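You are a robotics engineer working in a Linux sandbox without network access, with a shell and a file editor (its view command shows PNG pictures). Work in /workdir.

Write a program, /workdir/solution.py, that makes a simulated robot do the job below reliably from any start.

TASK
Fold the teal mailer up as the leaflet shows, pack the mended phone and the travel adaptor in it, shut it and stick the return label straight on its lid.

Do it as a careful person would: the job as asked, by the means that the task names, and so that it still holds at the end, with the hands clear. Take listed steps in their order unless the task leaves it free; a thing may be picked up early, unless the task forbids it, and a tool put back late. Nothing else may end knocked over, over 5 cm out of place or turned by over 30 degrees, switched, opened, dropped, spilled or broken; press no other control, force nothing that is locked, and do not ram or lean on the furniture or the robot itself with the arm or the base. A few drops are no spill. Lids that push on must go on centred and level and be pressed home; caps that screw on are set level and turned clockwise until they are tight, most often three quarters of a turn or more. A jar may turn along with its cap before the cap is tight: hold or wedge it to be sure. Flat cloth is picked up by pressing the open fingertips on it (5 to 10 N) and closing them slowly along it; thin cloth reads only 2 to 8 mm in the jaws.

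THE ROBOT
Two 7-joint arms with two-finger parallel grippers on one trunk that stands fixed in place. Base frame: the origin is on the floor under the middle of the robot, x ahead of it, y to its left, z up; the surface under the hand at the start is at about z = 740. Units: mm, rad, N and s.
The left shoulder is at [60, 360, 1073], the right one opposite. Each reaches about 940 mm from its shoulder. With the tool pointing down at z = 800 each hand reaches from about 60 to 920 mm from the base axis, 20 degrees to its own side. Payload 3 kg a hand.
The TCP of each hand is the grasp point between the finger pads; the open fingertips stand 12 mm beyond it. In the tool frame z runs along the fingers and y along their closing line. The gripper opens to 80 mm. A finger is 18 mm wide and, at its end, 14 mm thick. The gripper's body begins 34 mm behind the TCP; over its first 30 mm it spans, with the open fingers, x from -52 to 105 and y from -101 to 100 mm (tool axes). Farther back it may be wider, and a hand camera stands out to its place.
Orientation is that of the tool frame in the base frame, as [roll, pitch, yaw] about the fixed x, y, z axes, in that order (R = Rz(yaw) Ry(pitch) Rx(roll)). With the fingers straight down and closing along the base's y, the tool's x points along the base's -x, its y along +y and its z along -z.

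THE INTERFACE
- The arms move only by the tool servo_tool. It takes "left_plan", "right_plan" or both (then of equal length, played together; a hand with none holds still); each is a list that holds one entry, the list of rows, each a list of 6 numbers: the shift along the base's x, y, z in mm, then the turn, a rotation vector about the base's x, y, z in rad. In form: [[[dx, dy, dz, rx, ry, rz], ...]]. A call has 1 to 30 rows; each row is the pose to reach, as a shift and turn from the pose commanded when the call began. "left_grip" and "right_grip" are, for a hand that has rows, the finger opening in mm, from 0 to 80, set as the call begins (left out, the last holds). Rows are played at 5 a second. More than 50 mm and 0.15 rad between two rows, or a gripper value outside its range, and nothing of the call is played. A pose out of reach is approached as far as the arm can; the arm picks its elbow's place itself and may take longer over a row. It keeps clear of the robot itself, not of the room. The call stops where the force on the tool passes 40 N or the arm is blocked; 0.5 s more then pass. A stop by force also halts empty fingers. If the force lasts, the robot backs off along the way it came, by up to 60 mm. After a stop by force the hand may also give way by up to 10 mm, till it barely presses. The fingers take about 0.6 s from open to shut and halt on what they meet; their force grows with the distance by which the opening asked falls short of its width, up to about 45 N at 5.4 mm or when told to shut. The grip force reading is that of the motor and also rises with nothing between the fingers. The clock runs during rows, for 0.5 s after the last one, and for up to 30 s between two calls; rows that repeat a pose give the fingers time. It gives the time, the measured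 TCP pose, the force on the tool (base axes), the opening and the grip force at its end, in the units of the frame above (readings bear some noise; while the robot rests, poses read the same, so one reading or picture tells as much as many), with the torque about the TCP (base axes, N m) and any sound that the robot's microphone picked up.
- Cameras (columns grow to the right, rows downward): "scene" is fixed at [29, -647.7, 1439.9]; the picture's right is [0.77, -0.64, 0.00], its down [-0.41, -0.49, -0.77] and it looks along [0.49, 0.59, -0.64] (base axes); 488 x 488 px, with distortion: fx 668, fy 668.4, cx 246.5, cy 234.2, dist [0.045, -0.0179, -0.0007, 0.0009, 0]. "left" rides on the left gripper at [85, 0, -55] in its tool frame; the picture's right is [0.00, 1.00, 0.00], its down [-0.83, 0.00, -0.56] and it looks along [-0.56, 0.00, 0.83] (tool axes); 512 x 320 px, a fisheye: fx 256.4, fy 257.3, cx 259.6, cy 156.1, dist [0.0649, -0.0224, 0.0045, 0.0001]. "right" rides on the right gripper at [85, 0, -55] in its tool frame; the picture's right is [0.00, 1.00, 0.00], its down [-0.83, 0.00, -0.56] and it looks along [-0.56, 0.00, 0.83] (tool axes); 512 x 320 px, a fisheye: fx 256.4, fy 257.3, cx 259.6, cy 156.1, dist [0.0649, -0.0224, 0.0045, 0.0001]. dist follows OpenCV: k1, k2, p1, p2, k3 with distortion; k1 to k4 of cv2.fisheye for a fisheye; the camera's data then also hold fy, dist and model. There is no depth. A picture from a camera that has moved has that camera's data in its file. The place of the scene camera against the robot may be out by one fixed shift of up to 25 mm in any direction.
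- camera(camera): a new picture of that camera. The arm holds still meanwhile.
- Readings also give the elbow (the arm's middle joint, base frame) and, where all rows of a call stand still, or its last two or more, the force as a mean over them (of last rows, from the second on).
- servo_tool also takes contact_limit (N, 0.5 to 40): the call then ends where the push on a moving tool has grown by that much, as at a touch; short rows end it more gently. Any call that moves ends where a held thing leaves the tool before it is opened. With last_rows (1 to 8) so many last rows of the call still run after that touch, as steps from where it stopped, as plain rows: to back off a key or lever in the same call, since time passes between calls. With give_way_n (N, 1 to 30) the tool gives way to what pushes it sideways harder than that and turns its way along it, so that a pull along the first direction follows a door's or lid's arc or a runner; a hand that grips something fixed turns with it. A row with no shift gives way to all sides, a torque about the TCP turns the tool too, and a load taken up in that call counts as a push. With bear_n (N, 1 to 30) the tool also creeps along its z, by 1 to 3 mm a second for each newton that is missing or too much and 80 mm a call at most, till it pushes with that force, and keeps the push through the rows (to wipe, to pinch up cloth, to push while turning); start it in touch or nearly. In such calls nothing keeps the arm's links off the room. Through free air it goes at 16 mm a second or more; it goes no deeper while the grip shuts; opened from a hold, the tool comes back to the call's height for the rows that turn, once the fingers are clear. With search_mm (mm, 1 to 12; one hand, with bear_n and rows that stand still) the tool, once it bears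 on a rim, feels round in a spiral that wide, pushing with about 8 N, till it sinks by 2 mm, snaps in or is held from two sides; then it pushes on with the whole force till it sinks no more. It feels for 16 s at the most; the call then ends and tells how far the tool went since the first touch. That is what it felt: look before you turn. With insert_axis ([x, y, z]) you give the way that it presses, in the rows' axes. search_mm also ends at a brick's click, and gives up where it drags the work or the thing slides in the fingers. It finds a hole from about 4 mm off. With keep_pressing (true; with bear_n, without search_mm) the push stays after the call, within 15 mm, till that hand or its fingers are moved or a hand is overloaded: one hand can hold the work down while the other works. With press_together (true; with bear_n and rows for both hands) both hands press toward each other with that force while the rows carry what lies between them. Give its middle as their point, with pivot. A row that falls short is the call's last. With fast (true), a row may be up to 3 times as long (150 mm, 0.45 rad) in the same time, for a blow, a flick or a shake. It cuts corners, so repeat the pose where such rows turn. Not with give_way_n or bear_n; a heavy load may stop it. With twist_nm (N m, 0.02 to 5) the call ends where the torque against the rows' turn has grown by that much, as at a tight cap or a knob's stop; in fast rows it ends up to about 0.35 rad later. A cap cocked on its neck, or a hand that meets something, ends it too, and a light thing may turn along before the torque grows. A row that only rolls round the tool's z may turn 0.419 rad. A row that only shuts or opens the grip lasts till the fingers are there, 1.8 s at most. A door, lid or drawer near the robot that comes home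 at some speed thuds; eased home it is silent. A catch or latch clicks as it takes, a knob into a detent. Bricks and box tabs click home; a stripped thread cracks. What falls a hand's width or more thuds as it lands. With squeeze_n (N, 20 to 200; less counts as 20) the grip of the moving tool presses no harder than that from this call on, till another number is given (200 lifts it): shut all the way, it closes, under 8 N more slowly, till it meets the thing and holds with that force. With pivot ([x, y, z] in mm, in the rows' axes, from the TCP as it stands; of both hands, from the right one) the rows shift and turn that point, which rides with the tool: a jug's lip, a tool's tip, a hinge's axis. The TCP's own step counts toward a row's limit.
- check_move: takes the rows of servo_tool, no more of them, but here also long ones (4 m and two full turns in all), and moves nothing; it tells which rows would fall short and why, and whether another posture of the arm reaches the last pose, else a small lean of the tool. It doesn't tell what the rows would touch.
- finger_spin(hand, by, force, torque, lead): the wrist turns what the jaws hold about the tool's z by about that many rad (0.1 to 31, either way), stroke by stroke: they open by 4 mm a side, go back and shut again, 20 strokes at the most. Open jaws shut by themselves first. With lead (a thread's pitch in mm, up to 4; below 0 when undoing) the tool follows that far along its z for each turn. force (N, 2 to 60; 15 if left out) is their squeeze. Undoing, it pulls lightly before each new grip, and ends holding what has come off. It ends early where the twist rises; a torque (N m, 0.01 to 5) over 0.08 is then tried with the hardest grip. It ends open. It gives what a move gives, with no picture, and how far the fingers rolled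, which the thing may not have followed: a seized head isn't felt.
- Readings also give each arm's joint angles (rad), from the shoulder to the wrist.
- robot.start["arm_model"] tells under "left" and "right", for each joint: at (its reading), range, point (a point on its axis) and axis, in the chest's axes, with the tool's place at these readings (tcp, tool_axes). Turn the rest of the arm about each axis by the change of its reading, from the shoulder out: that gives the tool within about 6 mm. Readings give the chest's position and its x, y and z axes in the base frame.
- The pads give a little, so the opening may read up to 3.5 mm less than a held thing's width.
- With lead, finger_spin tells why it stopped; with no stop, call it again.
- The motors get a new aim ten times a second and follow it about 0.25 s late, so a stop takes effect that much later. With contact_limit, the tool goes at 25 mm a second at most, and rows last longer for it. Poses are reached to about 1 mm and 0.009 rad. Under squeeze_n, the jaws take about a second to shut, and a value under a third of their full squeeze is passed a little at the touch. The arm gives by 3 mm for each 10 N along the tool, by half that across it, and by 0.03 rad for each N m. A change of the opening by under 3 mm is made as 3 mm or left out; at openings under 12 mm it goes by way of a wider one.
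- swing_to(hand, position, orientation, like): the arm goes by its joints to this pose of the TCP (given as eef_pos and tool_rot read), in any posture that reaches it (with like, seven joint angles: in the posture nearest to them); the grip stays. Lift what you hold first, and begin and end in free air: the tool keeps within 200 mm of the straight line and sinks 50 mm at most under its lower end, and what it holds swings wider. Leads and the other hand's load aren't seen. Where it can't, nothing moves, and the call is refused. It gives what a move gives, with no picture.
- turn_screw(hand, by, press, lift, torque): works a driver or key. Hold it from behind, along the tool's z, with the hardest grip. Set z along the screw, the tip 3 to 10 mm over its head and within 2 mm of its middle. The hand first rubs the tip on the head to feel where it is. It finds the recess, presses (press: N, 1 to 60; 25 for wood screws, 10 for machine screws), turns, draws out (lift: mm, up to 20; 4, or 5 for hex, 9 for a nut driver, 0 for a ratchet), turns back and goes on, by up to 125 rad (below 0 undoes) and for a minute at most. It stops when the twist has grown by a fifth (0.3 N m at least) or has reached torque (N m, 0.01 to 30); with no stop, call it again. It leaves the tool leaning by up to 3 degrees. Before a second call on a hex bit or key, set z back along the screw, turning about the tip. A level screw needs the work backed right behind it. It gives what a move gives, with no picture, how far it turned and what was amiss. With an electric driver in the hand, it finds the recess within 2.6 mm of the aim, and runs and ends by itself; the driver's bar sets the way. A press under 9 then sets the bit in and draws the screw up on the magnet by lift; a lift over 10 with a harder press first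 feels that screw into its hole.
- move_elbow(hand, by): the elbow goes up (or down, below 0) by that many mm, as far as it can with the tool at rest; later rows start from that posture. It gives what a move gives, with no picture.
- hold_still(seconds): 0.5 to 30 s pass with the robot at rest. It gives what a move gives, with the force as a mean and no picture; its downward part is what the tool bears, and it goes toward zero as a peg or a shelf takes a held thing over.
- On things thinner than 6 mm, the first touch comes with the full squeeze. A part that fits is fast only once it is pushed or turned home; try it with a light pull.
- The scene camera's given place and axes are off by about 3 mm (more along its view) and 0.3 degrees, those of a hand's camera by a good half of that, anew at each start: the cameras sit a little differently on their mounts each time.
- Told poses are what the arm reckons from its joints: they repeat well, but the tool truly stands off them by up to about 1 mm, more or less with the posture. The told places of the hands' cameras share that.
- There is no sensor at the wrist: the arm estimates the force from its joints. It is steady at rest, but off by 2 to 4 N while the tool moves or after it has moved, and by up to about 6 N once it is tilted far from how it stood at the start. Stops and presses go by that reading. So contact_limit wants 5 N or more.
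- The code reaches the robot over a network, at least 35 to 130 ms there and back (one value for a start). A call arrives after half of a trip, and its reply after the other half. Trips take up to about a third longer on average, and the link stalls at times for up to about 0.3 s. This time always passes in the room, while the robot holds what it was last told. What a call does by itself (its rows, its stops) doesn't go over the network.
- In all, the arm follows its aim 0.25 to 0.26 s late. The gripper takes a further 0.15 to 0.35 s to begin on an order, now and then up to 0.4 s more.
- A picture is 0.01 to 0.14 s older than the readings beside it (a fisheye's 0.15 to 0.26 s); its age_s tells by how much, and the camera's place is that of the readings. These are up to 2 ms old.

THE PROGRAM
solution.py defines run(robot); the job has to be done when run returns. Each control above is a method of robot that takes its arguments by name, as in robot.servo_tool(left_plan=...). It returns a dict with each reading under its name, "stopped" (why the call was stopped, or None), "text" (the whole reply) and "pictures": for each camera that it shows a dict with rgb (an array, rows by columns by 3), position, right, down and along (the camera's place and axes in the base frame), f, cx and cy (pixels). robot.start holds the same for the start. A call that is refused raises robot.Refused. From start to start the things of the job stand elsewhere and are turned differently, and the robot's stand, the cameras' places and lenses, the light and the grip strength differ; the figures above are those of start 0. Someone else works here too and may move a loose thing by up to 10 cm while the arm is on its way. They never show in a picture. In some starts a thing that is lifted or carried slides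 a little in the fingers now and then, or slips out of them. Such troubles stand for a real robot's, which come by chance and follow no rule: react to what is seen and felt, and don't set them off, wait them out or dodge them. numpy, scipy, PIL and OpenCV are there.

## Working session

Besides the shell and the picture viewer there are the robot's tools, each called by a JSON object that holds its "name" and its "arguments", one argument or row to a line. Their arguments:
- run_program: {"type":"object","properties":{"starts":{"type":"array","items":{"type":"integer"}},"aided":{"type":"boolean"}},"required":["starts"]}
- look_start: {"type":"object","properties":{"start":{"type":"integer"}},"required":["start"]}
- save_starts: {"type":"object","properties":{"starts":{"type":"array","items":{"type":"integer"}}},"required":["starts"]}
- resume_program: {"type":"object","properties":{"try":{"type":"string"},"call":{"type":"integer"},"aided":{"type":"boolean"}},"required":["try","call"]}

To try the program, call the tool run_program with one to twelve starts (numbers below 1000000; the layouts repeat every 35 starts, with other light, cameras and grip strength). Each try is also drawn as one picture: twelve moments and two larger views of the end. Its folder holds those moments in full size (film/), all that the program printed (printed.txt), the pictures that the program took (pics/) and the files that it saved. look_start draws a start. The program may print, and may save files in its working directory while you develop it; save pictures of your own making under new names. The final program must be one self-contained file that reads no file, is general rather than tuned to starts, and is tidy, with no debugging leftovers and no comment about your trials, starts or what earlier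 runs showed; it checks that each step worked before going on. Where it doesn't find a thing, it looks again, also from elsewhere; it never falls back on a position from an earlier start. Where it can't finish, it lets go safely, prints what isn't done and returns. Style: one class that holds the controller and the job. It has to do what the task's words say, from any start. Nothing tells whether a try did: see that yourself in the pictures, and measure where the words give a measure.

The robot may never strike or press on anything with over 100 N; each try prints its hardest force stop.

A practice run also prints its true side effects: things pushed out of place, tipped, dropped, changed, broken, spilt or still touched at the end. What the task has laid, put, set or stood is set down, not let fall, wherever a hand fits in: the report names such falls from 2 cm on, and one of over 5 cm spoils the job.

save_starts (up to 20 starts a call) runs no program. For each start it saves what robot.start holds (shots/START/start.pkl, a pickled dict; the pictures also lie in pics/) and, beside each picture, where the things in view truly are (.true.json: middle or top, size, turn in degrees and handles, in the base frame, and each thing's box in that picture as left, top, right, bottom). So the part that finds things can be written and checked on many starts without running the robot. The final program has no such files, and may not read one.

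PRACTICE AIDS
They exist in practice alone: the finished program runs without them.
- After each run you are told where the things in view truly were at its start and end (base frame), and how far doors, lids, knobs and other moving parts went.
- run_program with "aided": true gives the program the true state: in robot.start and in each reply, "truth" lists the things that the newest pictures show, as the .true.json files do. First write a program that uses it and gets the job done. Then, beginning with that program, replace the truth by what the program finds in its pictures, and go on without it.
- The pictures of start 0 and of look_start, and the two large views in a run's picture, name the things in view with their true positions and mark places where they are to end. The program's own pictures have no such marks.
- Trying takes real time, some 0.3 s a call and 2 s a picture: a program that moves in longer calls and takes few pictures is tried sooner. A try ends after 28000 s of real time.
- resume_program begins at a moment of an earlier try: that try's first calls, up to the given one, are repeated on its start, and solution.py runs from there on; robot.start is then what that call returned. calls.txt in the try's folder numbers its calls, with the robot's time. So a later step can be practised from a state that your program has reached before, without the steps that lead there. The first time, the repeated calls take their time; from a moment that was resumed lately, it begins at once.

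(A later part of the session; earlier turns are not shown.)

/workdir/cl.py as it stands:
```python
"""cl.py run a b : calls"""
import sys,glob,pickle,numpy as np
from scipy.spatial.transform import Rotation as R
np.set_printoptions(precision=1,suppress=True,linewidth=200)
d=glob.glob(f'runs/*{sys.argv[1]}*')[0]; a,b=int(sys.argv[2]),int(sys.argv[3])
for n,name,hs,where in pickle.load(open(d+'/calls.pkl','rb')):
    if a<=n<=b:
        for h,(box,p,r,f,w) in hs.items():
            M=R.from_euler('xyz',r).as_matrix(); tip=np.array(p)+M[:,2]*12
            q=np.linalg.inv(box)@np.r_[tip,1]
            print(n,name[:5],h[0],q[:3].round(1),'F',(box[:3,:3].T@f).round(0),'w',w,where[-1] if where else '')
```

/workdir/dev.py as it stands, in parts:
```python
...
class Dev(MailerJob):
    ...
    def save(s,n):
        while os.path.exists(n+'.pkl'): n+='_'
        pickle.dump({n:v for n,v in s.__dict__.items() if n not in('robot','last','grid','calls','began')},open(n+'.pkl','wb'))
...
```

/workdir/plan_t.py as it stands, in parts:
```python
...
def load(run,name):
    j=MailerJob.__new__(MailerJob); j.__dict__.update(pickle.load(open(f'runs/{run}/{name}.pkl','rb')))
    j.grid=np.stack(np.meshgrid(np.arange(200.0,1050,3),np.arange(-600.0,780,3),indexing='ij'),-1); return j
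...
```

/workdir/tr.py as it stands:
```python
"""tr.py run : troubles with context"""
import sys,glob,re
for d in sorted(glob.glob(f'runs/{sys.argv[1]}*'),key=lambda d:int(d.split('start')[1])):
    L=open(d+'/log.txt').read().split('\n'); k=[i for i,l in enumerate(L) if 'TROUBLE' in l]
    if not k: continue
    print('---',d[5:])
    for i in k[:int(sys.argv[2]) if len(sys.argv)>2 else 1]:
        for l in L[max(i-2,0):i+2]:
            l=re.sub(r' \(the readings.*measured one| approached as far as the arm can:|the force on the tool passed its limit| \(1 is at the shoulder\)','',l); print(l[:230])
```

```bash
cd /workdir; python3 tr.py 134 3 | cut -c1-200; ls runs/134*start22
```

```text
--- 134_start6
[268] measure True 0.90 [0.84, 0.82, 0.76] (-1.8 1.3 0.1) -> (-1.4 0.5 -0.0) right front ear=83/80 right wing=2/-5
[268] == raise_right 435 798
[278] TROUBLE the left hand has missed the card ['raise_right:1296', 'raise_side:1290', 'check_pinch:1085']
[282] state F=70.2 b=69.0 lfe=82.0 lbe=84.1 lw=-3.3 rfe=79.6 (2.8 -16.9 -6.0) l[-52.8 -53.3  35.1] F3 w9 r[174.8 -84.6 150.3] F3 w0
[295] measure True 0.91 [0.73, 0.91, 0.73] (-2.9 -9.6 3.0) -> (-0.1 1.1 -0.1) front=38/39 back=69/71 lid=-1/-0 flap=4/0 left front ear=83/82 left back ear=82/84 left wing=-1/-3 left outer=1/0 left top
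[295] == raise_right 481 870
[301] TROUBLE the left hand has missed the card ['raise_right:1295', 'hold_front:1123', 'check_pinch:1085']
[305] state F=24.8 b=70.5 lfe=82.0 lbe=84.0 lw=-3.3 rfe=79.5 rbe=84.6 (-2.4 -7.1 1.9) l[-54.  -52.7  34.7] F2 w0 r[366.7  17.5 228. ] F3 w50
[317] measure True 0.93 [0.92, 0.93, 0.92] (-2.4 -7.1 1.9) -> (0.3 0.3 0.4) front=26/25 back=70/70 lid=-1/-0 flap=3/0 left front ear=83/82 left back ear=83/84 left wing=-0/-3 left outer=-1/0 left top=
[317] == raise_right 503 890
[323] TROUBLE the left hand has missed the card ['raise_right:1295', 'hold_front:1123', 'check_pinch:1085']
[327] state F=24.8 b=70.5 lfe=82.0 lbe=84.0 lw=-3.3 rfe=79.5 rbe=84.6 (0.3 0.3 0.4) l[-54.1 -51.8  35.3] F2 w0 r[365.1  20.6 228.1] F2 w66
--- 134_start13
[202] measure True 0.88 [0.81, 0.78, 0.71] (0.1 2.0 -0.3) -> (-0.3 1.8 0.1) right front ear=83/78 right wing=1/-5
[202] == raise_right 348 661
[212] TROUBLE the left hand has missed the card ['raise_right:1296', 'raise_side:1290', 'check_pinch:1085']
[216] state F=72.4 b=69.3 lfe=84.2 lbe=83.4 lw=-4.7 rfe=78.3 (-0.3 -8.2 0.1) l[-53.3 -54.   35.2] F1 w9 r[174.2 -84.9 150.6] F2 w0
[229] measure True 0.92 [0.75, 0.92, 0.76] (-0.8 -9.2 3.1) -> (1.8 -0.5 0.2) front=39/39 back=70/71 lid=-2/-1 flap=3/0 left front ear=83/84 left back ear=82/83 left wing=-2/-5 left outer=0/0 left top=
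[229] == raise_right 394 735
[235] TROUBLE the left hand has missed the card ['raise_right:1295', 'hold_front:1123', 'check_pinch:1085']
[239] state F=27.8 b=69.6 lfe=84.1 lbe=83.3 lw=-4.7 rfe=78.1 rbe=83.6 ro=42.7 (5.8 -58.5 -1.8) l[-54.8 -52.7  35.1] F4 w0 r[395.1  17.9 227.9] F2 w50
--- 134_start18
[614] measure True 0.81 [0.81, 0.81] (1.8 0.2 -0.1) -> (2.3 1.0 -0.0) lid=64/60 flap=119/122
[621] # ['stopped in row 5 (right hand):  at 47 N']
[621] TROUBLE stopped in row 5 (right hand):  at 47 N ['shut_lid:1577', 'move:277', 'go:273']
[625] state F=88.5 b=90.9 l=65.4 K=104.5 lw=91.0 lt=90.0 rfe=89.4 rw=89.6 ro=89.6 rt=89.3 ri=90.1 (1.2 4.0 1.0) l[-248.2    0.2  227.9] F2 w80 r[ 13.9 -43.1  78.9] F2 w62
[637] == hold_side 1045 2187
[646] measure True 0.55 [0.55, 0.55, 0.14] (2.4 0.2 -1.2) -> (2.4 1.0 -0.5) lid=65/32 flap=119/73
[652] TROUBLE the left hand has missed the card ['hold_side:1515', 'check_pinch:1085']
[656] state F=90.9 b=91.2 l=52.9 K=80.4 lfe=89.5 lw=91.0 lo=89.6 lt=89.9 li=89.4 rw=89.6 ro=89.6 rt=89.2 ri=90.1 (3.4 -36.8 11.5) l[-84.6 -24.3  41.7] F1 w0 r[347.8  50.  228.1] F3 w78
[687] measure True 0.60 [0.6, 0.6, 0.14] (1.7 0.7 -0.3) -> (1.5 0.8 -0.2) lid=42/41 flap=119/73
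[692] # ['stopped in row 5 (left hand):  at 62 N']
[692] TROUBLE stopped in row 5 (left hand):  at 62 N ['hold_side:1513', 'move:277', 'go:273']
[696] state F=91.2 b=91.2 l=85.8 K=54.2 lw=91.0 lo=89.6 lt=89.9 li=89.5 rw=89.6 ro=89.6 rt=89.2 (-2.1 -27.1 7.8) l[-84.  -22.8  66.1] F5 w28 r[337.   83.  228.4] F1 w78
--- 134_start22
[231] measure True 0.90 [0.83, 0.81, 0.75] (-3.0 -2.7 -0.0) -> (-2.3 -3.3 0.1) right front ear=83/82 right wing=2/-5
[231] == raise_right 384 684
[241] TROUBLE the left hand has missed the card ['raise_right:1296', 'raise_side:1290', 'check_pinch:1085']
[245] state F=69.9 b=70.3 lfe=81.9 lbe=83.3 lw=-3.3 rfe=82.4 (2.0 -19.6 -4.9) l[-53.4 -49.2  35.1] F2 w9 r[175.  -85.3 150. ] F1 w0
[258] measure True 0.80 [0.59, 0.8, 0.6] (-2.7 -12.5 3.1) -> (-1.7 1.0 0.3) front=40/40 back=71/72 lid=-1/-0 flap=5/0 left front ear=83/82 left back ear=83/83 left wing=-2/-3 left outer=1/0 left top=0
[258] == raise_right 430 758
[264] TROUBLE the left hand has missed the card ['raise_right:1295', 'hold_front:1123', 'check_pinch:1085']
[268] state F=25.3 b=72.0 lfe=81.9 lbe=83.3 lw=-3.3 rfe=82.3 rbe=84.1 (-5.1 -6.4 2.3) l[-54.5 -52.6  35. ] F1 w0 r[368.7  16.2 228.2] F3 w50
[280] measure True 0.76 [0.76, 0.75, 0.76] (-5.1 -6.4 2.3) -> (-1.5 -0.1 -0.1) back=71/72 lid=-0/-0 flap=5/0 left front ear=84/82 left back ear=83/83 left wing=-1/-3 left outer=1/0 left top=-1/-0 left
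[280] == raise_right 452 779
[286] TROUBLE the left hand has missed the card ['raise_right:1295', 'hold_front:1123', 'check_pinch:1085']
[290] state F=25.3 b=72.0 lfe=81.9 lbe=83.3 lw=-3.3 rfe=82.3 rbe=84.1 (-1.5 -0.1 -0.1) l[-55.1 -53.   35.5] F2 w0 r[364.6  25.1 228.5] F2 w66
--- 134_start31
[559] == shut_lid 959 2089
[573] # ['stopped (right hand): the held thing left the tool; the commanded pose is now the measured one']
[573] TROUBLE stopped (right hand): the held thing left the tool; the commanded pose is now the measured one ['shut_lid:1567', 'reach:415', 'poise:402']
[577] state F=90.0 b=90.7 K=120.2 lw=91.2 lo=89.6 lt=89.2 rw=89.8 ro=89.6 rt=89.4 ri=89.9 (0.2 1.4 0.0) l[-151.3  -29.1  273.2] F1 w0 r[ 14.7  34.8 143.2] F4 w38
[598] measure True 0.91 [0.91, 0.91] (0.4 1.5 -0.3) -> (0.4 1.3 -0.3) lid=-15/-14
[618] == fold_flap 1040 2236
[624] TROUBLE the right hand has missed the card ['fold_flap:1528', 'check_pinch:1085']
[628] state F=90.0 b=89.6 l=-24.1 K=83.6 lfe=89.5 lw=91.2 lo=89.6 lt=89.7 rw=90.4 rt=89.4 ri=90.0 (-0.6 1.3 -0.3) l[-84.9 -23.8  42.2] F2 w10 r[ 21.3  94.8 191.1] F3 w0
[649] measure True 0.93 [0.93, 0.93] (-0.2 0.6 -0.3) -> (0.7 0.7 -0.5) lid=-23/-24
[669] == fold_flap 1108 2359
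[675] TROUBLE the right hand has missed the card ['fold_flap:1528', 'check_pinch:1085']
[679] state F=90.0 b=89.4 l=-24.1 K=83.6 lfe=89.5 lw=91.2 lo=89.6 lt=89.1 rw=89.6 rt=89.4 ri=90.0 (-0.3 0.7 -0.5) l[-84.7 -24.   41.9] F4 w10 r[ 20.4  94.8 191.2] F3 w0
bring_blank.pkl
calls.pkl
calls.txt
clear_table.pkl
end.pkl
film
film.png
fold_back.pkl
fold_front.pkl
left_ears.pkl
log.txt
pics
printed.txt
raise_right.pkl
raise_right_.pkl
raise_right__.pkl
recover.pkl
recover_.pkl
right_ears.pkl
see_018_calibrate.pkl
see_021_map.pkl
see_026_phone.pkl
see_028_phone.pkl
see_036_phone.pkl
see_042_adaptor.pkl
see_044_adaptor.pkl
see_052_adaptor.pkl
see_068_measure.pkl
see_111_measure.pkl
see_150_measure.pkl
see_181_measure.pkl
see_200_measure.pkl
see_231_measure.pkl
see_258_measure.pkl
see_280_measure.pkl
solution.py
survey.pkl
```

```bash
cd /workdir; python3 cl.py 134_start22 229 241; python3 cl.py 134_start6 266 278; python3 cl.py 134_start0 225 260 | grep -i raise_side; grep -n "raise_right" runs/134_start0/log.txt; sed -n 236,243p runs/134_start22/calls.txt | cut -c1-250
```

```text
230 servo r [116.6  14.9 228.1] F [-0.  1.  2.] w 79.6 reach:416
232 swing r [194.1 -69.9 150.3] F [1. 1. 0.] w 79.6 swing:377
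234 servo r [193.9 -69.9  70.5] F [-0.  2.  1.] w 0.0 reach:416
235 servo l [-53.8 -34.   96.3] F [ 1. -0.  1.] w 2.9 raise_side:1281
235 servo r [193.7 -70.1  32.8] F [-0.  1.  2.] w 0.0 raise_side:1281
236 servo r [191.4 -15.4  38.5] F [1. 1. 0.] w 0.0 raise_side:1282
237 servo l [-53.2 -48.4  35.4] F [-0.  2.  3.] w 3.0 raise_side:1283
237 servo r [190.  -30.5  42.1] F [-0. -1. -2.] w 0.0 raise_side:1283
238 servo r [104.  -30.8  96.5] F [ 2. -2. -1.] w 0.0 raise_side:1284
239 servo r [174.8 -85.4 150.1] F [ 0.  1. -0.] w 0.0 raise_side:1286
240 servo l [-53.4 -49.2  35.1] F [-1. -1. -0.] w 8.9 raise_side:1288
241 servo l [-53.4 -49.2  35.1] F [-1. -1. -0.] w 8.9 raise_side:1289
267 servo r [116.7  15.2 228.3] F [ 0. -2.  2.] w 80.0 reach:416
269 swing r [194.6 -70.3 150.5] F [ 0. -2. -1.] w 80.0 swing:377
271 servo r [193.6 -69.4  70.3] F [ 1. -3. -0.] w 0.0 reach:416
272 servo l [-52.5 -38.   97.1] F [1. 0. 0.] w 2.9 raise_side:1281
272 servo r [193.3 -69.2  32.2] F [ 1. -3. -1.] w 0.0 raise_side:1281
273 servo r [191.4 -14.5  38.4] F [-1. -2. -1.] w 0.0 raise_side:1282
274 servo l [-53.3 -51.1  36.3] F [-0.  3.  5.] w 3.0 raise_side:1283
274 servo r [189.2 -30.   41.8] F [-1. -5. -2.] w 0.0 raise_side:1283
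275 servo r [103.5 -31.1  96. ] F [ 0. -6. -1.] w 0.0 raise_side:1284
276 servo r [175.  -84.6 150.3] F [-1. -3.  1.] w 0.0 raise_side:1286
277 servo l [-52.8 -53.3  35.1] F [-1.  0.  2.] w 8.9 raise_side:1288
278 servo l [-52.8 -53.3  35.1] F [-1. -0.  3.] w 8.9 raise_side:1289
36:[264] == raise_right 412 784
236 392.2 s servo_tool
237 394.2 s servo_tool
238 400.8 s servo_tool
239 403.3 s servo_tool
240 405.1 s servo_tool
241 411.2 s servo_tool
242 411.2 s camera
243 411.3 s camera
```

```bash
cd /workdir; python3 cl.py 134_start18 606 621; ls runs/134_start18/pics | tail -25; ls runs/134_start22/pics | tail -25
```

```text
606 servo r [ 14.6   0.8 123.2] F [1. 1. 1.] w 38.1 shut_lid:1570
608 servo r [ 13.7  -2.  119.7] F [-0.  1.  0.] w 38.3 shut_lid:1570
609 servo r [ 14.7 -15.  101.3] F [1. 1. 3.] w 38.5 shut_lid:1570
611 servo r [ 14.9 -21.3  86.4] F [-2.  2.  3.] w 38.5 shut_lid:1570
613 servo r [ 14.2 -21.8  86.7] F [-1.  1.  4.] w 38.3 shut_lid:1570
615 servo l [-151.9  -23.6  277.9] F [ 0.  2. -3.] w 80.1 rise:293
616 swing l [-248.2    1.   278.4] F [-0.  1.  0.] w 80.1 swing:377
618 servo l [-247.7   -0.2  227.5] F [0. 1. 0.] w 80.1 reach:416
619 servo r [ 15.  -31.   82.4] F [0. 2. 1.] w 50.4 shut_lid:1575
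620 servo r [ 14.6 -38.1  81.5] F [ 3.  4. 21.] w 61.6 shut_lid:1576
621 servo r [ 13.9 -43.1  78.9] F [-1.  1.  1.] w 62.5 shut_lid:1577
703_left.png
710_scene.json
710_scene.png
711_left.json
711_left.png
712_right.json
712_right.png
713_scene.json
713_scene.png
725_left.json
725_left.png
730_left.json
730_left.png
735_left.json
735_left.png
744_left.json
744_left.png
750_scene.json
750_scene.png
751_left.json
751_left.png
752_right.json
752_right.png
753_scene.json
753_scene.png
282_left.png
283_right.json
283_right.png
284_scene.json
284_scene.png
297_left.json
297_left.png
305_scene.json
305_scene.png
306_left.json
306_left.png
307_right.json
307_right.png
308_scene.json
308_scene.png
320_left.json
320_left.png
327_scene.json
327_scene.png
328_left.json
328_left.png
329_right.json
329_right.png
330_scene.json
330_scene.png
```

```bash
cd /workdir; cat mont.py; ls runs/134_start22/pics | grep -E "^24"; sed -n 270,276p runs/134_start0/calls.txt; python3 cl.py 134_start0 264 276; python3 - <<'E'
from PIL import Image
d='runs/134_start22/pics/'
import glob
fs=sorted(glob.glob(d+'24[0-5]*.png')); print(fs)
ims=[Image.open(f) for f in fs[:3]]
W=Image.new('RGB',(1024+488,640))
W.paste(ims[1].resize((1024,640),Image.LANCZOS),(0,0)); W.paste(ims[0],(1024,0)); W.save('v/a.png')
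E
```

```text
import sys
from PIL import Image, ImageDraw
def mont(files,out,cols=3,scale=1.0,labels=None):
    ims=[Image.open(f).convert('RGB') if isinstance(f,str) else Image.fromarray(f) for f in files]
    ims=[i.resize((int(i.width*scale),int(i.height*scale)),Image.LANCZOS) for i in ims]
    w=max(i.width for i in ims);h=max(i.height for i in ims)
    rows=(len(ims)+cols-1)//cols
    M=Image.new('RGB',(w*cols,h*rows))
    for k,i in enumerate(ims):
        M.paste(i,((k%cols)*w,(k//cols)*h))
        ImageDraw.Draw(M).text(((k%cols)*w+3,(k//cols)*h+3),labels[k] if labels else (files[k][-30:] if isinstance(files[k],str) else str(k)),fill=(255,255,0))
    M.save(out)
if __name__=='__main__':
    mont(sys.argv[4:],sys.argv[1],int(sys.argv[2]),float(sys.argv[3]))
270 421.7 s servo_tool
271 428.2 s servo_tool
272 430.8 s servo_tool
273 432.6 s servo_tool
274 434.3 s servo_tool
275 435.8 s servo_tool
276 438.0 s swing_to
265 swing r [194.4 -70.  150.7] F [-1. -0. -2.] w 79.7 swing:377
267 servo r [193.9 -69.9  70.1] F [-1. -1. -1.] w 0.0 reach:416
268 servo l [-53.2 -36.2  97.2] F [-1.  0. -0.] w 2.7 raise_side:1281
268 servo r [193.3 -70.3  32.2] F [-1. -2. -1.] w 0.0 raise_side:1281
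269 servo r [191.5 -15.1  38. ] F [-1. -2. -2.] w 0.0 raise_side:1282
270 servo l [-53.3 -49.3  36.5] F [1. 2. 4.] w 3.0 raise_side:1283
270 servo r [190.  -30.5  41.9] F [-1. -3. -4.] w 0.0 raise_side:1283
271 servo r [103.6 -31.1  95.7] F [ 1. -4. -3.] w 0.0 raise_side:1284
272 servo r [174.3 -85.  149.7] F [ 0. -1. -2.] w 0.0 raise_side:1286
273 servo l [-53.2 -50.9  34.2] F [-1.  1.  1.] w 8.1 raise_side:1288
274 servo l [-53.3 -50.9  34.5] F [-1.  0.  1.] w 3.0 raise_side:1289
275 servo r [174.8 -84.9 281.2] F [-1. -1. -2.] w 0.0 rise:293
276 swing r [116.   15.3 277.8] F [-1.  1. -1.] w 0.0 swing:377
[]Traceback (most recent call last):
  File "<stdin>", line 7, in <module>
IndexError: list index out of range
```

View /workdir/v/a.png

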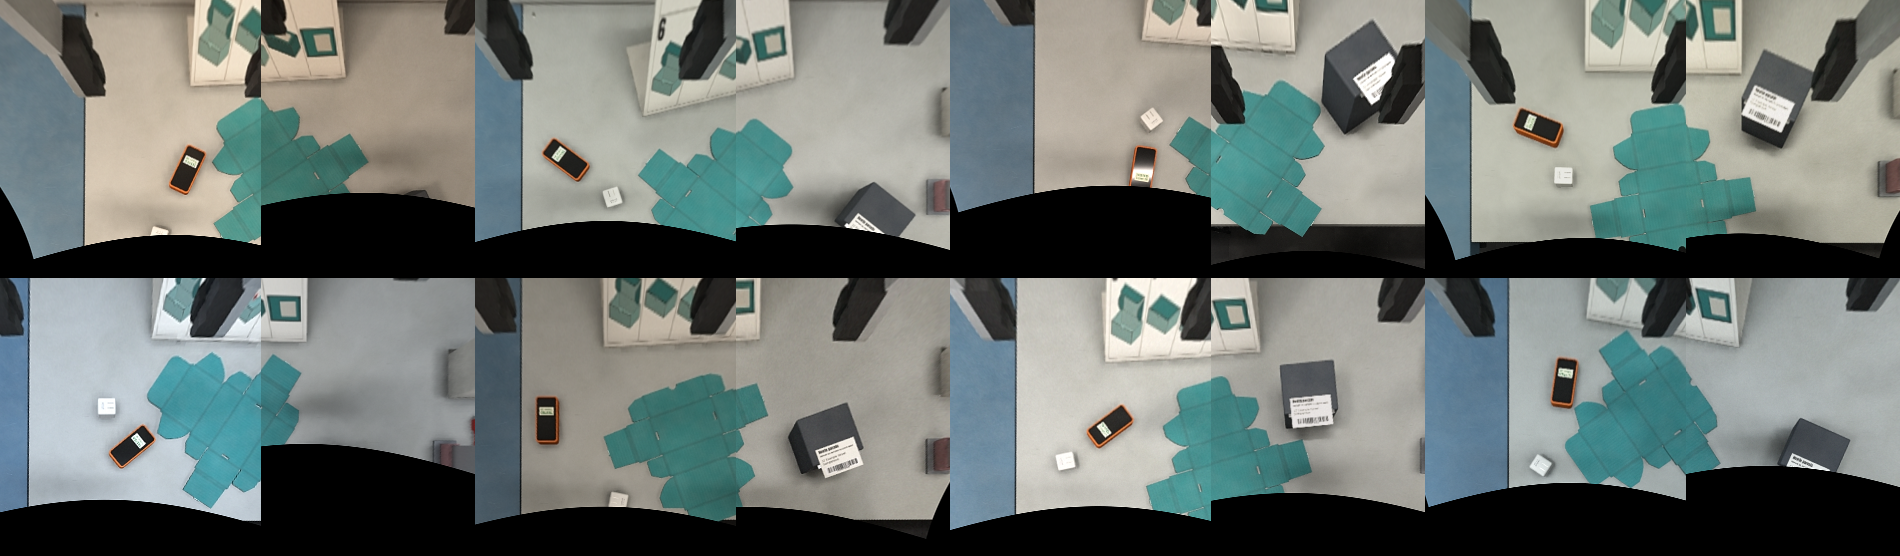

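```bash
cd /workdir; ls runs/134_start22/pics | grep png | tr '\n' ' ' | tail -c 600; echo; ls runs/134_start18/pics | grep png | tr '\n' ' ' | tail -c 900
```

```text
t.png 003_right.png 006_left.png 007_right.png 009_left.png 010_right.png 013_left.png 014_right.png 016_left.png 017_right.png 020_left.png 021_right.png 023_left.png 024_right.png 030_left.png 032_left.png 042_left.png 049_left.png 052_left.png 061_left.png 068_left.png 069_right.png 079_left.png 080_right.png 091_left.png 092_right.png 132_right.png 177_left.png 213_left.png 234_right.png 268_right.png 281_scene.png 282_left.png 283_right.png 284_scene.png 297_left.png 305_scene.png 306_left.png 307_right.png 308_scene.png 320_left.png 327_scene.png 328_left.png 329_right.png 330_scene.png 
t.png 020_left.png 021_right.png 023_left.png 024_right.png 030_left.png 032_left.png 042_left.png 050_left.png 052_left.png 064_left.png 069_left.png 075_left.png 076_right.png 086_left.png 087_right.png 099_left.png 100_right.png 109_left.png 110_right.png 121_left.png 122_right.png 166_right.png 197_left.png 232_left.png 253_right.png 291_right.png 308_right.png 326_left.png 351_right.png 393_right.png 416_left.png 451_left.png 463_left.png 469_left.png 471_left.png 484_left.png 489_left.png 495_left.png 497_left.png 510_left.png 515_left.png 531_left.png 563_left.png 585_right.png 604_left.png 663_left.png 666_left.png 668_left.png 670_left.png 679_scene.png 680_left.png 681_right.png 682_scene.png 694_left.png 703_left.png 710_scene.png 711_left.png 712_right.png 713_scene.png 725_left.png 730_left.png 735_left.png 744_left.png 750_scene.png 751_left.png 752_right.png 753_scene.png 
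```

```bash
cd /workdir; python3 mont.py v/a.png 3 1.2 runs/134_start22/pics/281_scene.png runs/134_start22/pics/282_left.png runs/134_start22/pics/283_right.png runs/134_start18/pics/670_left.png runs/134_start18/pics/679_scene.png runs/134_start18/pics/681_right.png
```

```text
(no output)
```

View /workdir/v/a.png

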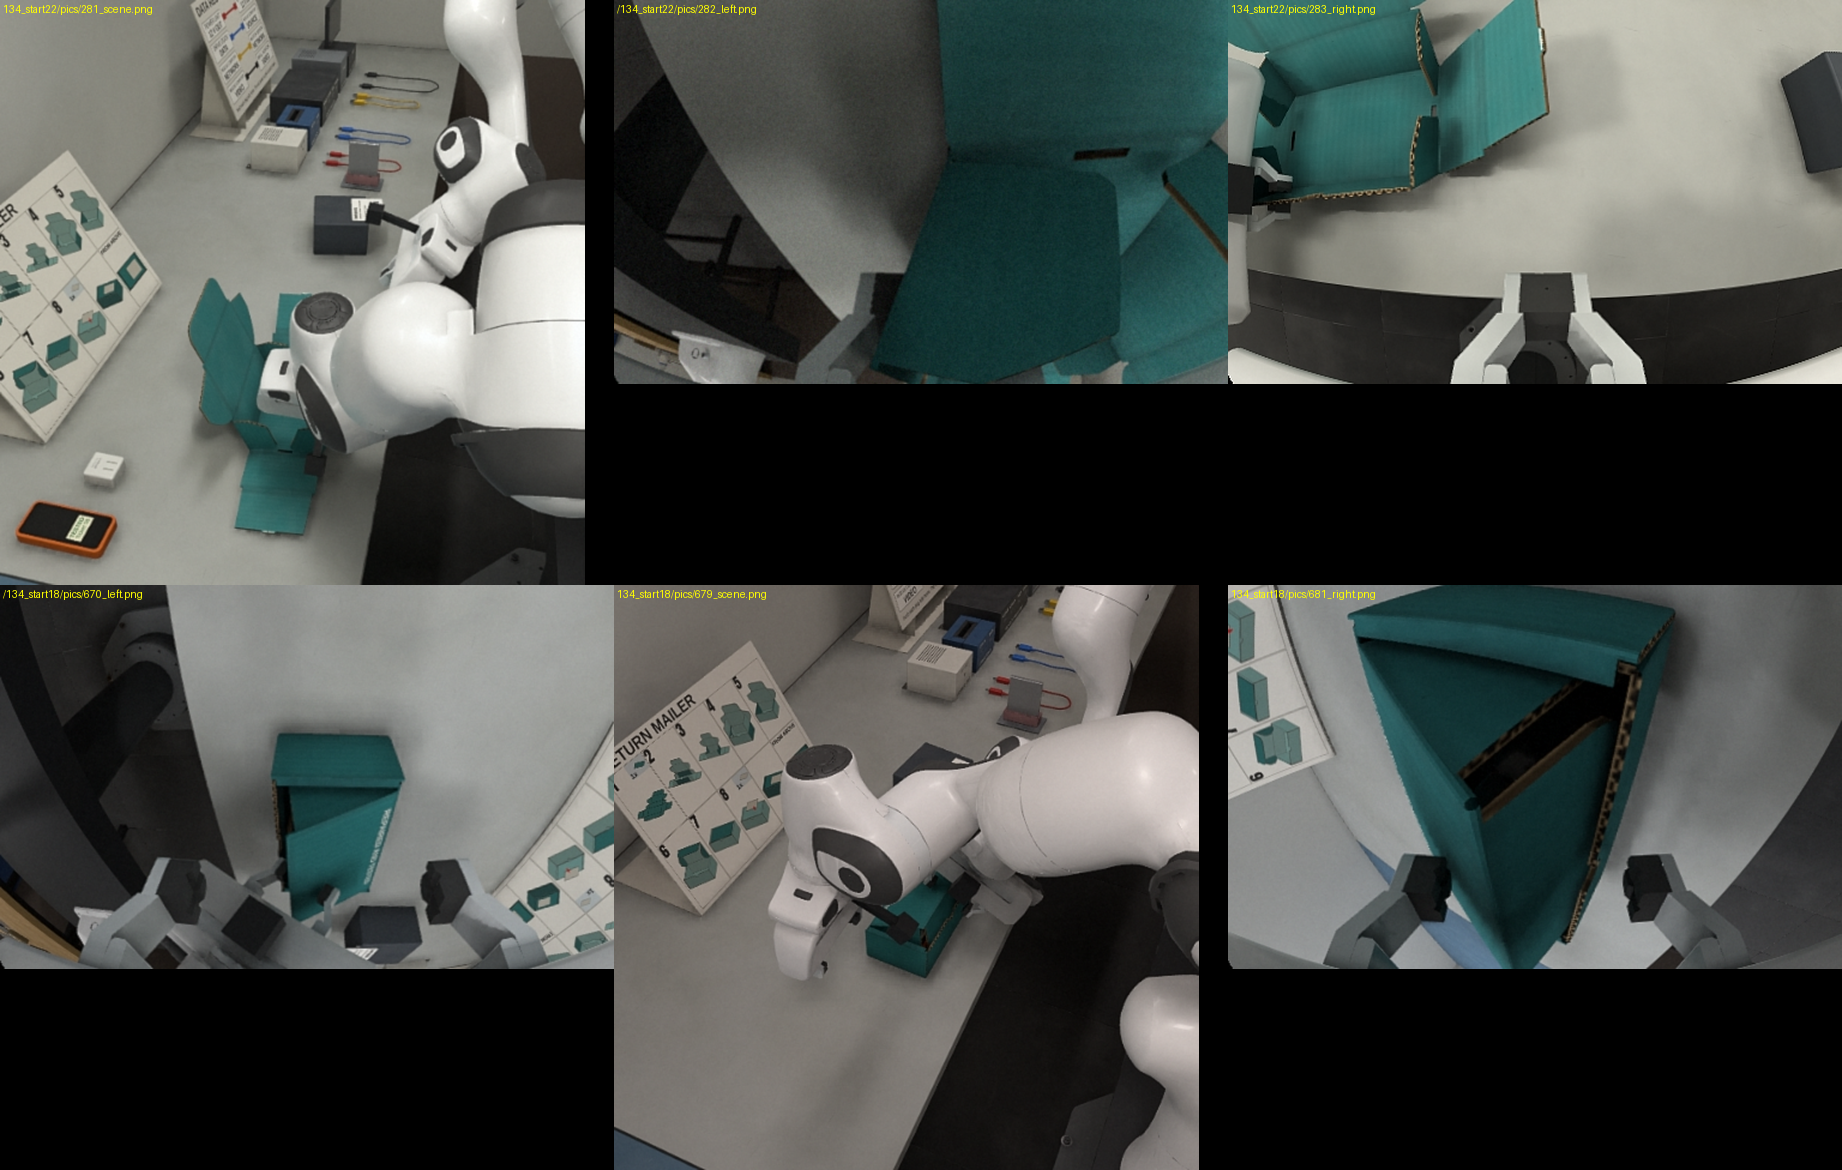

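```bash
cd /workdir; grep -nE "phone|adaptor" runs/134_start18/log.txt | tail -22 | cut -c1-160; python3 - <<'E'
import pickle,glob,numpy as np
np.set_printoptions(precision=1,suppress=True)
from numpy.linalg import inv
for r in ('134_start18','134_start0','134_start10','134_start21','134_start1','134_start2','134_start3','134_start5','134_start31'):
  for nm in ('left_wing','shut_lid','recover'):
    try: s=pickle.load(open(f'runs/{r}/{nm}.pkl','rb'))
    except Exception as e: continue
    th=s['th']; B=s['box']; o=[]
    m=th['teal mailer']; a=np.radians(m['yaw']); T=np.eye(4); T[:2,:2]=[[np.cos(a),-np.sin(a)],[np.sin(a),np.cos(a)]]; T[:3,3]=[*m['centre'][:2],740]
    for k in ('mended phone','travel adaptor'):
        t=th[k]; o.append((inv(T)@np.r_[t['centre'],1])[:3]); o.append(round((t['yaw']-m['yaw']+45)%90-45)); o.append(t['n']-m['n'])
    print(r,nm,*o)
E
```

```text
5:[21] phone 0.82 (1.8 0.5 0.2) [737. 384.]
6:[21] adaptor 0.88 (-1.1 -0.8 0.6) [434. 357.]
9:[26] phone 1.00 (0.4 0.9 -0.4) [739.5 384.9]
10:[28] phone 1.00 (0.4 1.9 -0.4) [739.  386.2]
11:[36] phone 1.00 (-3.3 3.0 -0.7) [803. 486.]
12:[42] adaptor 0.85 (-0.7 1.8 -0.3) [433. 357.]
13:[44] adaptor 0.76 (-1.0 1.2 -0.4) [432.9 354.3]
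14:[53] adaptor 0.42 none [701. 525.]
15:[58] adaptor 1.00 (1.7 -2.3 2.5) [695. 525.]
50:[414] == pack_phone 698 1358
51:[420] phone 0.97 (-2.6 2.1 -0.8) [802.4 486.1]
52:[422] phone 0.91 (-2.3 2.0 -0.6) [801.7 487. ]
54:[439] phone 0.55 (-4.6 -2.2 -1.0) [536. 114.]
55:[439] == pack_adaptor 731 1458
56:[445] adaptor 0.68 (2.6 -1.9 0.3) [699.7 523.7]
57:[447] adaptor 0.76 (2.4 -1.6 -0.5) [700.6 524.1]
59:[464] adaptor 0.62 (-0.3 -2.2 -1.0) [542. 141.]
134_start18 left_wing [-6.  2. 11.] -1 0 [-33.  12.  30.] 0 0
134_start18 shut_lid [-7.  2. 11.] 0 0 [-34.  11.  30.] 0 0
134_start18 recover [-8.  -0.3 11. ] 0 0 [-33.2   4.8  30. ] 0 0
134_start0 left_wing [-5.  1. 11.] -1 0 [-32.  10.  30.] 0 0
134_start0 shut_lid [-5.  1. 11.] 0 0 [-32.  10.  30.] 0 0
134_start10 left_wing [-4.  2. 11.] 0 0 [-31.  11.  30.] 0 0
134_start10 shut_lid [-5.  2. 11.] 1 0 [-32.  10.  30.] 1 0
134_start21 left_wing [-4.   2.1 11. ] 0 0 [-32.8  11.6  30. ] 0 0
134_start21 shut_lid [-4.   1.1 11. ] 1 0 [-32.8  10.6  30. ] 1 0
134_start1 left_wing [-3.  1. 11.] 0 0 [-32.  12.  30.] 0 0
134_start1 shut_lid [-4.  1. 11.] 0 0 [-33.  11.  30.] 0 0
134_start2 left_wing [-6.  0. 11.] 0 0 [-33.  10.  30.] 1 0
134_start2 shut_lid [-6.  0. 11.] -1 0 [-33.  10.  30.] 1 0
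134_start3 left_wing [-7. -1. 11.] -1 0 [-32.  10.  30.] 1 0
134_start3 shut_lid [-7.  -0.9 11. ] -1 0 [-31.8   9.6  30. ] 0 0
134_start5 left_wing [-5.  2. 11.] 1 0 [-32.  11.  30.] 0 0
134_start5 shut_lid [-5.   2.1 11. ] 0 0 [-32.8  10.6  30. ] 0 0
134_start31 left_wing [-5.  2. 11.] 0 0 [-32.  11.  30.] 1 0
134_start31 shut_lid [-5.  0. 11.] 1 0 [-31.   9.  30.] 2 0
134_start31 recover [-5.  0. 11.] 0 0 [-32.  10.  30.] 1 0
```

```bash
cd /workdir; for r in 0 10 21 1 2 3 5; do echo "-- $r"; python3 cl.py 134_start$r 0 2000 2>/dev/null | grep -E "shut_lid:15(7[05-9])" | tail -7 | cut -c1-80; grep -A8 "== shut_lid" runs/134_start$r/log.txt | grep measure | head -5 | tail -2| cut -c1-130; done 2>&1 | head -90;  grep -A8 "== shut_lid" runs/134_start18/log.txt | head
```

```text
-- 0
604 servo r [ 14.5 -21.9  87.6] F [-3. -1.  1.] w 36.5 shut_lid:1570
610 servo r [ 14.9 -31.2  83.1] F [-0.  0.  2.] w 49.7 shut_lid:1575
611 servo r [ 14.8 -38.9  74.7] F [-2. -1.  0.] w 61.8 shut_lid:1576
612 servo r [ 14.4 -43.   56.2] F [-1. -0.  2.] w 61.8 shut_lid:1577
613 servo r [ 14.2 -43.   50.8] F [-0. -1.  2.] w 61.8 shut_lid:1578
614 servo r [ 14.2 -43.2  47.8] F [ 1. -2.  9.] w 62.1 shut_lid:1579
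615 servo r [ 14.1 -43.1  47.8] F [ 1. -2.  9.] w 62.1 shut_lid:1579
[605] measure True 0.75 [0.75, 0.75] (1.0 -0.7 0.0) -> (1.9 0.4 0.1) lid=63/61 flap=119/121
[621] measure True 0.95 [0.58, 0.58] (-0.3 3.3 2.1) -> (-0.4 -1.0 0.5) lid=89/92
-- 10
554 servo r [ 14.4 -22.5  86.3] F [-0. -1.  2.] w 37.2 shut_lid:1570
560 servo r [ 14.7 -31.7  82.3] F [ 1. -1. -0.] w 50.8 shut_lid:1575
561 servo r [ 14.6 -38.5  74.1] F [ 1. -0.  1.] w 62.0 shut_lid:1576
562 servo r [ 14.5 -43.4  56.4] F [ 1. -1.  3.] w 62.2 shut_lid:1577
563 servo r [ 14.6 -43.9  49.5] F [ 3. -1.  3.] w 62.2 shut_lid:1578
564 servo r [ 14.5 -43.6  48.3] F [ 5. -2. 13.] w 62.6 shut_lid:1579
565 servo r [ 14.4 -43.6  48.3] F [ 5. -2. 12.] w 62.6 shut_lid:1579
[555] measure True 0.72 [0.72, 0.72] (-0.2 1.1 0.5) -> (0.1 0.6 0.1) front=94/90 lid=63/61 flap=119/122
[571] measure True 0.96 [0.59, 0.59] (-1.3 5.5 2.1) -> (-1.9 1.1 0.4) front=94/89 lid=89/92
-- 21
618 servo r [ 14.5 -22.4  86.5] F [ 2. -3.  2.] w 37.2 shut_lid:1570
624 servo r [ 15.6 -31.4  82.3] F [ 2.  1. -2.] w 50.8 shut_lid:1575
625 servo r [ 14.6 -39.   74.2] F [1. 1. 3.] w 62.0 shut_lid:1576
626 servo r [ 15.1 -43.4  56.3] F [-0. -2.  3.] w 62.0 shut_lid:1577
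627 servo r [ 14.9 -43.5  50. ] F [-0.  0.  3.] w 62.0 shut_lid:1578
628 servo r [ 14.7 -43.5  47.9] F [ 3. -2. 10.] w 62.2 shut_lid:1579
629 servo r [ 14.7 -43.5  47.9] F [ 3. -2. 10.] w 62.2 shut_lid:1579
[617] measure True 0.77 [0.77, 0.77] (-0.3 -0.0 0.4) -> (1.0 1.5 0.4) lid=63/61 flap=119/122
[619] measure True 0.76 [0.76, 0.76] (1.0 0.5 0.4) -> (1.4 1.0 0.4) lid=63/61 flap=119/122
-- 1
554 servo r [ 14.4 -22.5  86.3] F [-0. -1.  2.] w 37.2 shut_lid:1570
560 servo r [ 14.7 -31.7  82.3] F [ 1. -1. -0.] w 50.8 shut_lid:1575
561 servo r [ 14.6 -38.5  74.1] F [ 1. -0.  1.] w 62.0 shut_lid:1576
562 servo r [ 14.5 -43.4  56.4] F [ 1. -1.  3.] w 62.2 shut_lid:1577
563 servo r [ 14.6 -43.9  49.5] F [ 3. -1.  3.] w 62.2 shut_lid:1578
564 servo r [ 14.5 -43.6  48.3] F [ 5. -2. 13.] w 62.6 shut_lid:1579
565 servo r [ 14.4 -43.6  48.3] F [ 5. -2. 12.] w 62.6 shut_lid:1579
[614] measure True 0.85 [0.85, 0.85] (0.6 -1.5 0.4) -> (1.1 0.7 0.6) lid=63/60 flap=119/119
[616] measure True 0.78 [0.78, 0.78] (1.1 -1.3 0.6) -> (1.2 -0.1 0.3) front=94/90 lid=63/60 flap=119/119
-- 2
595 servo r [ 14.  -22.   87.3] F [-2. -2.  2.] w 37.2 shut_lid:1570
601 servo r [ 14.9 -31.2  82.9] F [-2.  1.  0.] w 50.7 shut_lid:1575
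602 servo r [ 15.1 -38.7  74.3] F [-1.  2.  1.] w 62.1 shut_lid:1576
603 servo r [ 14.8 -43.1  56.1] F [ 1. -0.  3.] w 62.1 shut_lid:1577
604 servo r [ 14.8 -43.5  50.4] F [-0. -1.  5.] w 62.1 shut_lid:1578
605 servo r [ 14.5 -43.4  47.5] F [ 1. -2. 11.] w 62.4 shut_lid:1579
606 servo r [ 14.5 -43.4  47.5] F [ 0. -1. 12.] w 62.4 shut_lid:1579
[596] measure True 0.76 [0.76, 0.76] (2.0 -2.7 -0.0) -> (1.9 -1.5 0.2) front=94/90 lid=64/62 flap=119/116
[612] measure True 0.93 [0.58, 0.58] (0.9 1.5 1.2) -> (-0.3 -0.3 -0.1) front=94/89 lid=90/92
-- 3
[583] measure True 0.83 [0.83, 0.83] (0.7 -0.4 -0.6) -> (1.5 1.0 -0.4) lid=63/61 flap=119/121
[599] measure True 0.93 [0.59, 0.59] (0.3 4.0 1.6) -> (0.2 -0.1 0.3) front=94/89 lid=88/92
-- 5
576 servo r [ 13.8 -22.6  86.8] F [0. 0. 2.] w 37.0 shut_lid:1570
582 servo r [ 15.1 -31.2  82.5] F [1. 4. 2.] w 50.5 shut_lid:1575
583 servo r [ 14.9 -38.9  73.8] F [2. 4. 0.] w 62.5 shut_lid:1576
584 servo r [ 14.9 -43.5  56.2] F [-0.  1.  3.] w 62.5 shut_lid:1577
585 servo r [ 14.8 -43.4  50.1] F [-1.  1.  2.] w 62.5 shut_lid:1578
586 servo r [ 14.7 -43.5  47.7] F [2. 0. 9.] w 63.0 shut_lid:1579
587 servo r [ 14.7 -43.5  47.7] F [ 1.  0. 10.] w 63.0 shut_lid:1579
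[577] measure True 0.68 [0.68, 0.68] (1.3 0.7 -0.4) -> (1.4 0.6 -0.6) lid=63/61 flap=119/121
[593] measure True 0.96 [0.6, 0.6] (-1.8 4.5 1.4) -> (-1.3 1.5 -0.1) front=94/89 lid=89/92
[589] == shut_lid 983 2070
[607] measure True 0.76 [] (1.1 1.9 1.1) -> (2.4 1.0 -0.0) lid=26/26 flap=122/123
[608] # ['stopped in row 1 (right hand): the held thing left the tool; the commanded pose is now the measured one']
[610] measure True 0.73 [0.73, 0.73] (1.4 1.0 -0.0) -> (2.1 1.2 -0.0) lid=49/47 flap=121/123
[612] measure True 0.85 [0.85, 0.85] (1.1 0.2 -0.0) -> (1.8 1.2 -0.1) lid=64/60 flap=119/122
[614] measure True 0.81 [0.81, 0.81] (1.8 0.2 -0.1) -> (2.3 1.0 -0.0) lid=64/60 flap=119/122
[621] # ['stopped in row 5 (right hand): the force on the tool passed its limit at 47 N (the readings are from after the stop); the commanded pose is now the measured one']
[621] TROUBLE stopped in row 5 (right hand): the force on the tool passed its limit at 47 N (the readings are from after the stop); the commanded pose is now the measured one ['shut_lid:1577', 'move:277', 'go:273']
[625] state F=88.5 b=90.9 l=65.4 K=104.5 lw=91.0 lt=90.0 rfe=89.4 rw=89.6 ro=89.6 rt=89.3 ri=90.1 (1.2 4.0 1.0) l[-248.2    0.2  227.9] F2 w80 r[ 13.9 -43.1  78.9] F2 w62
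```

```bash
cd /workdir; python3 - <<'E'
from PIL import Image
d='runs/134_start18/pics/'
a=Image.open(d+'681_right.png').resize((1280,800),Image.LANCZOS).point(lambda v:min(255,int(255*(v/255)**0.55)))
b=Image.open(d+'670_left.png').crop((190,100,370,300)).resize((720,800),Image.LANCZOS).point(lambda v:min(255,int(255*(v/255)**0.55)))
W=Image.new('RGB',(2000,800)); W.paste(a,(0,0)); W.paste(b,(1280,0)); W.save('v/a.png')
E
```

```text
(no output)
```

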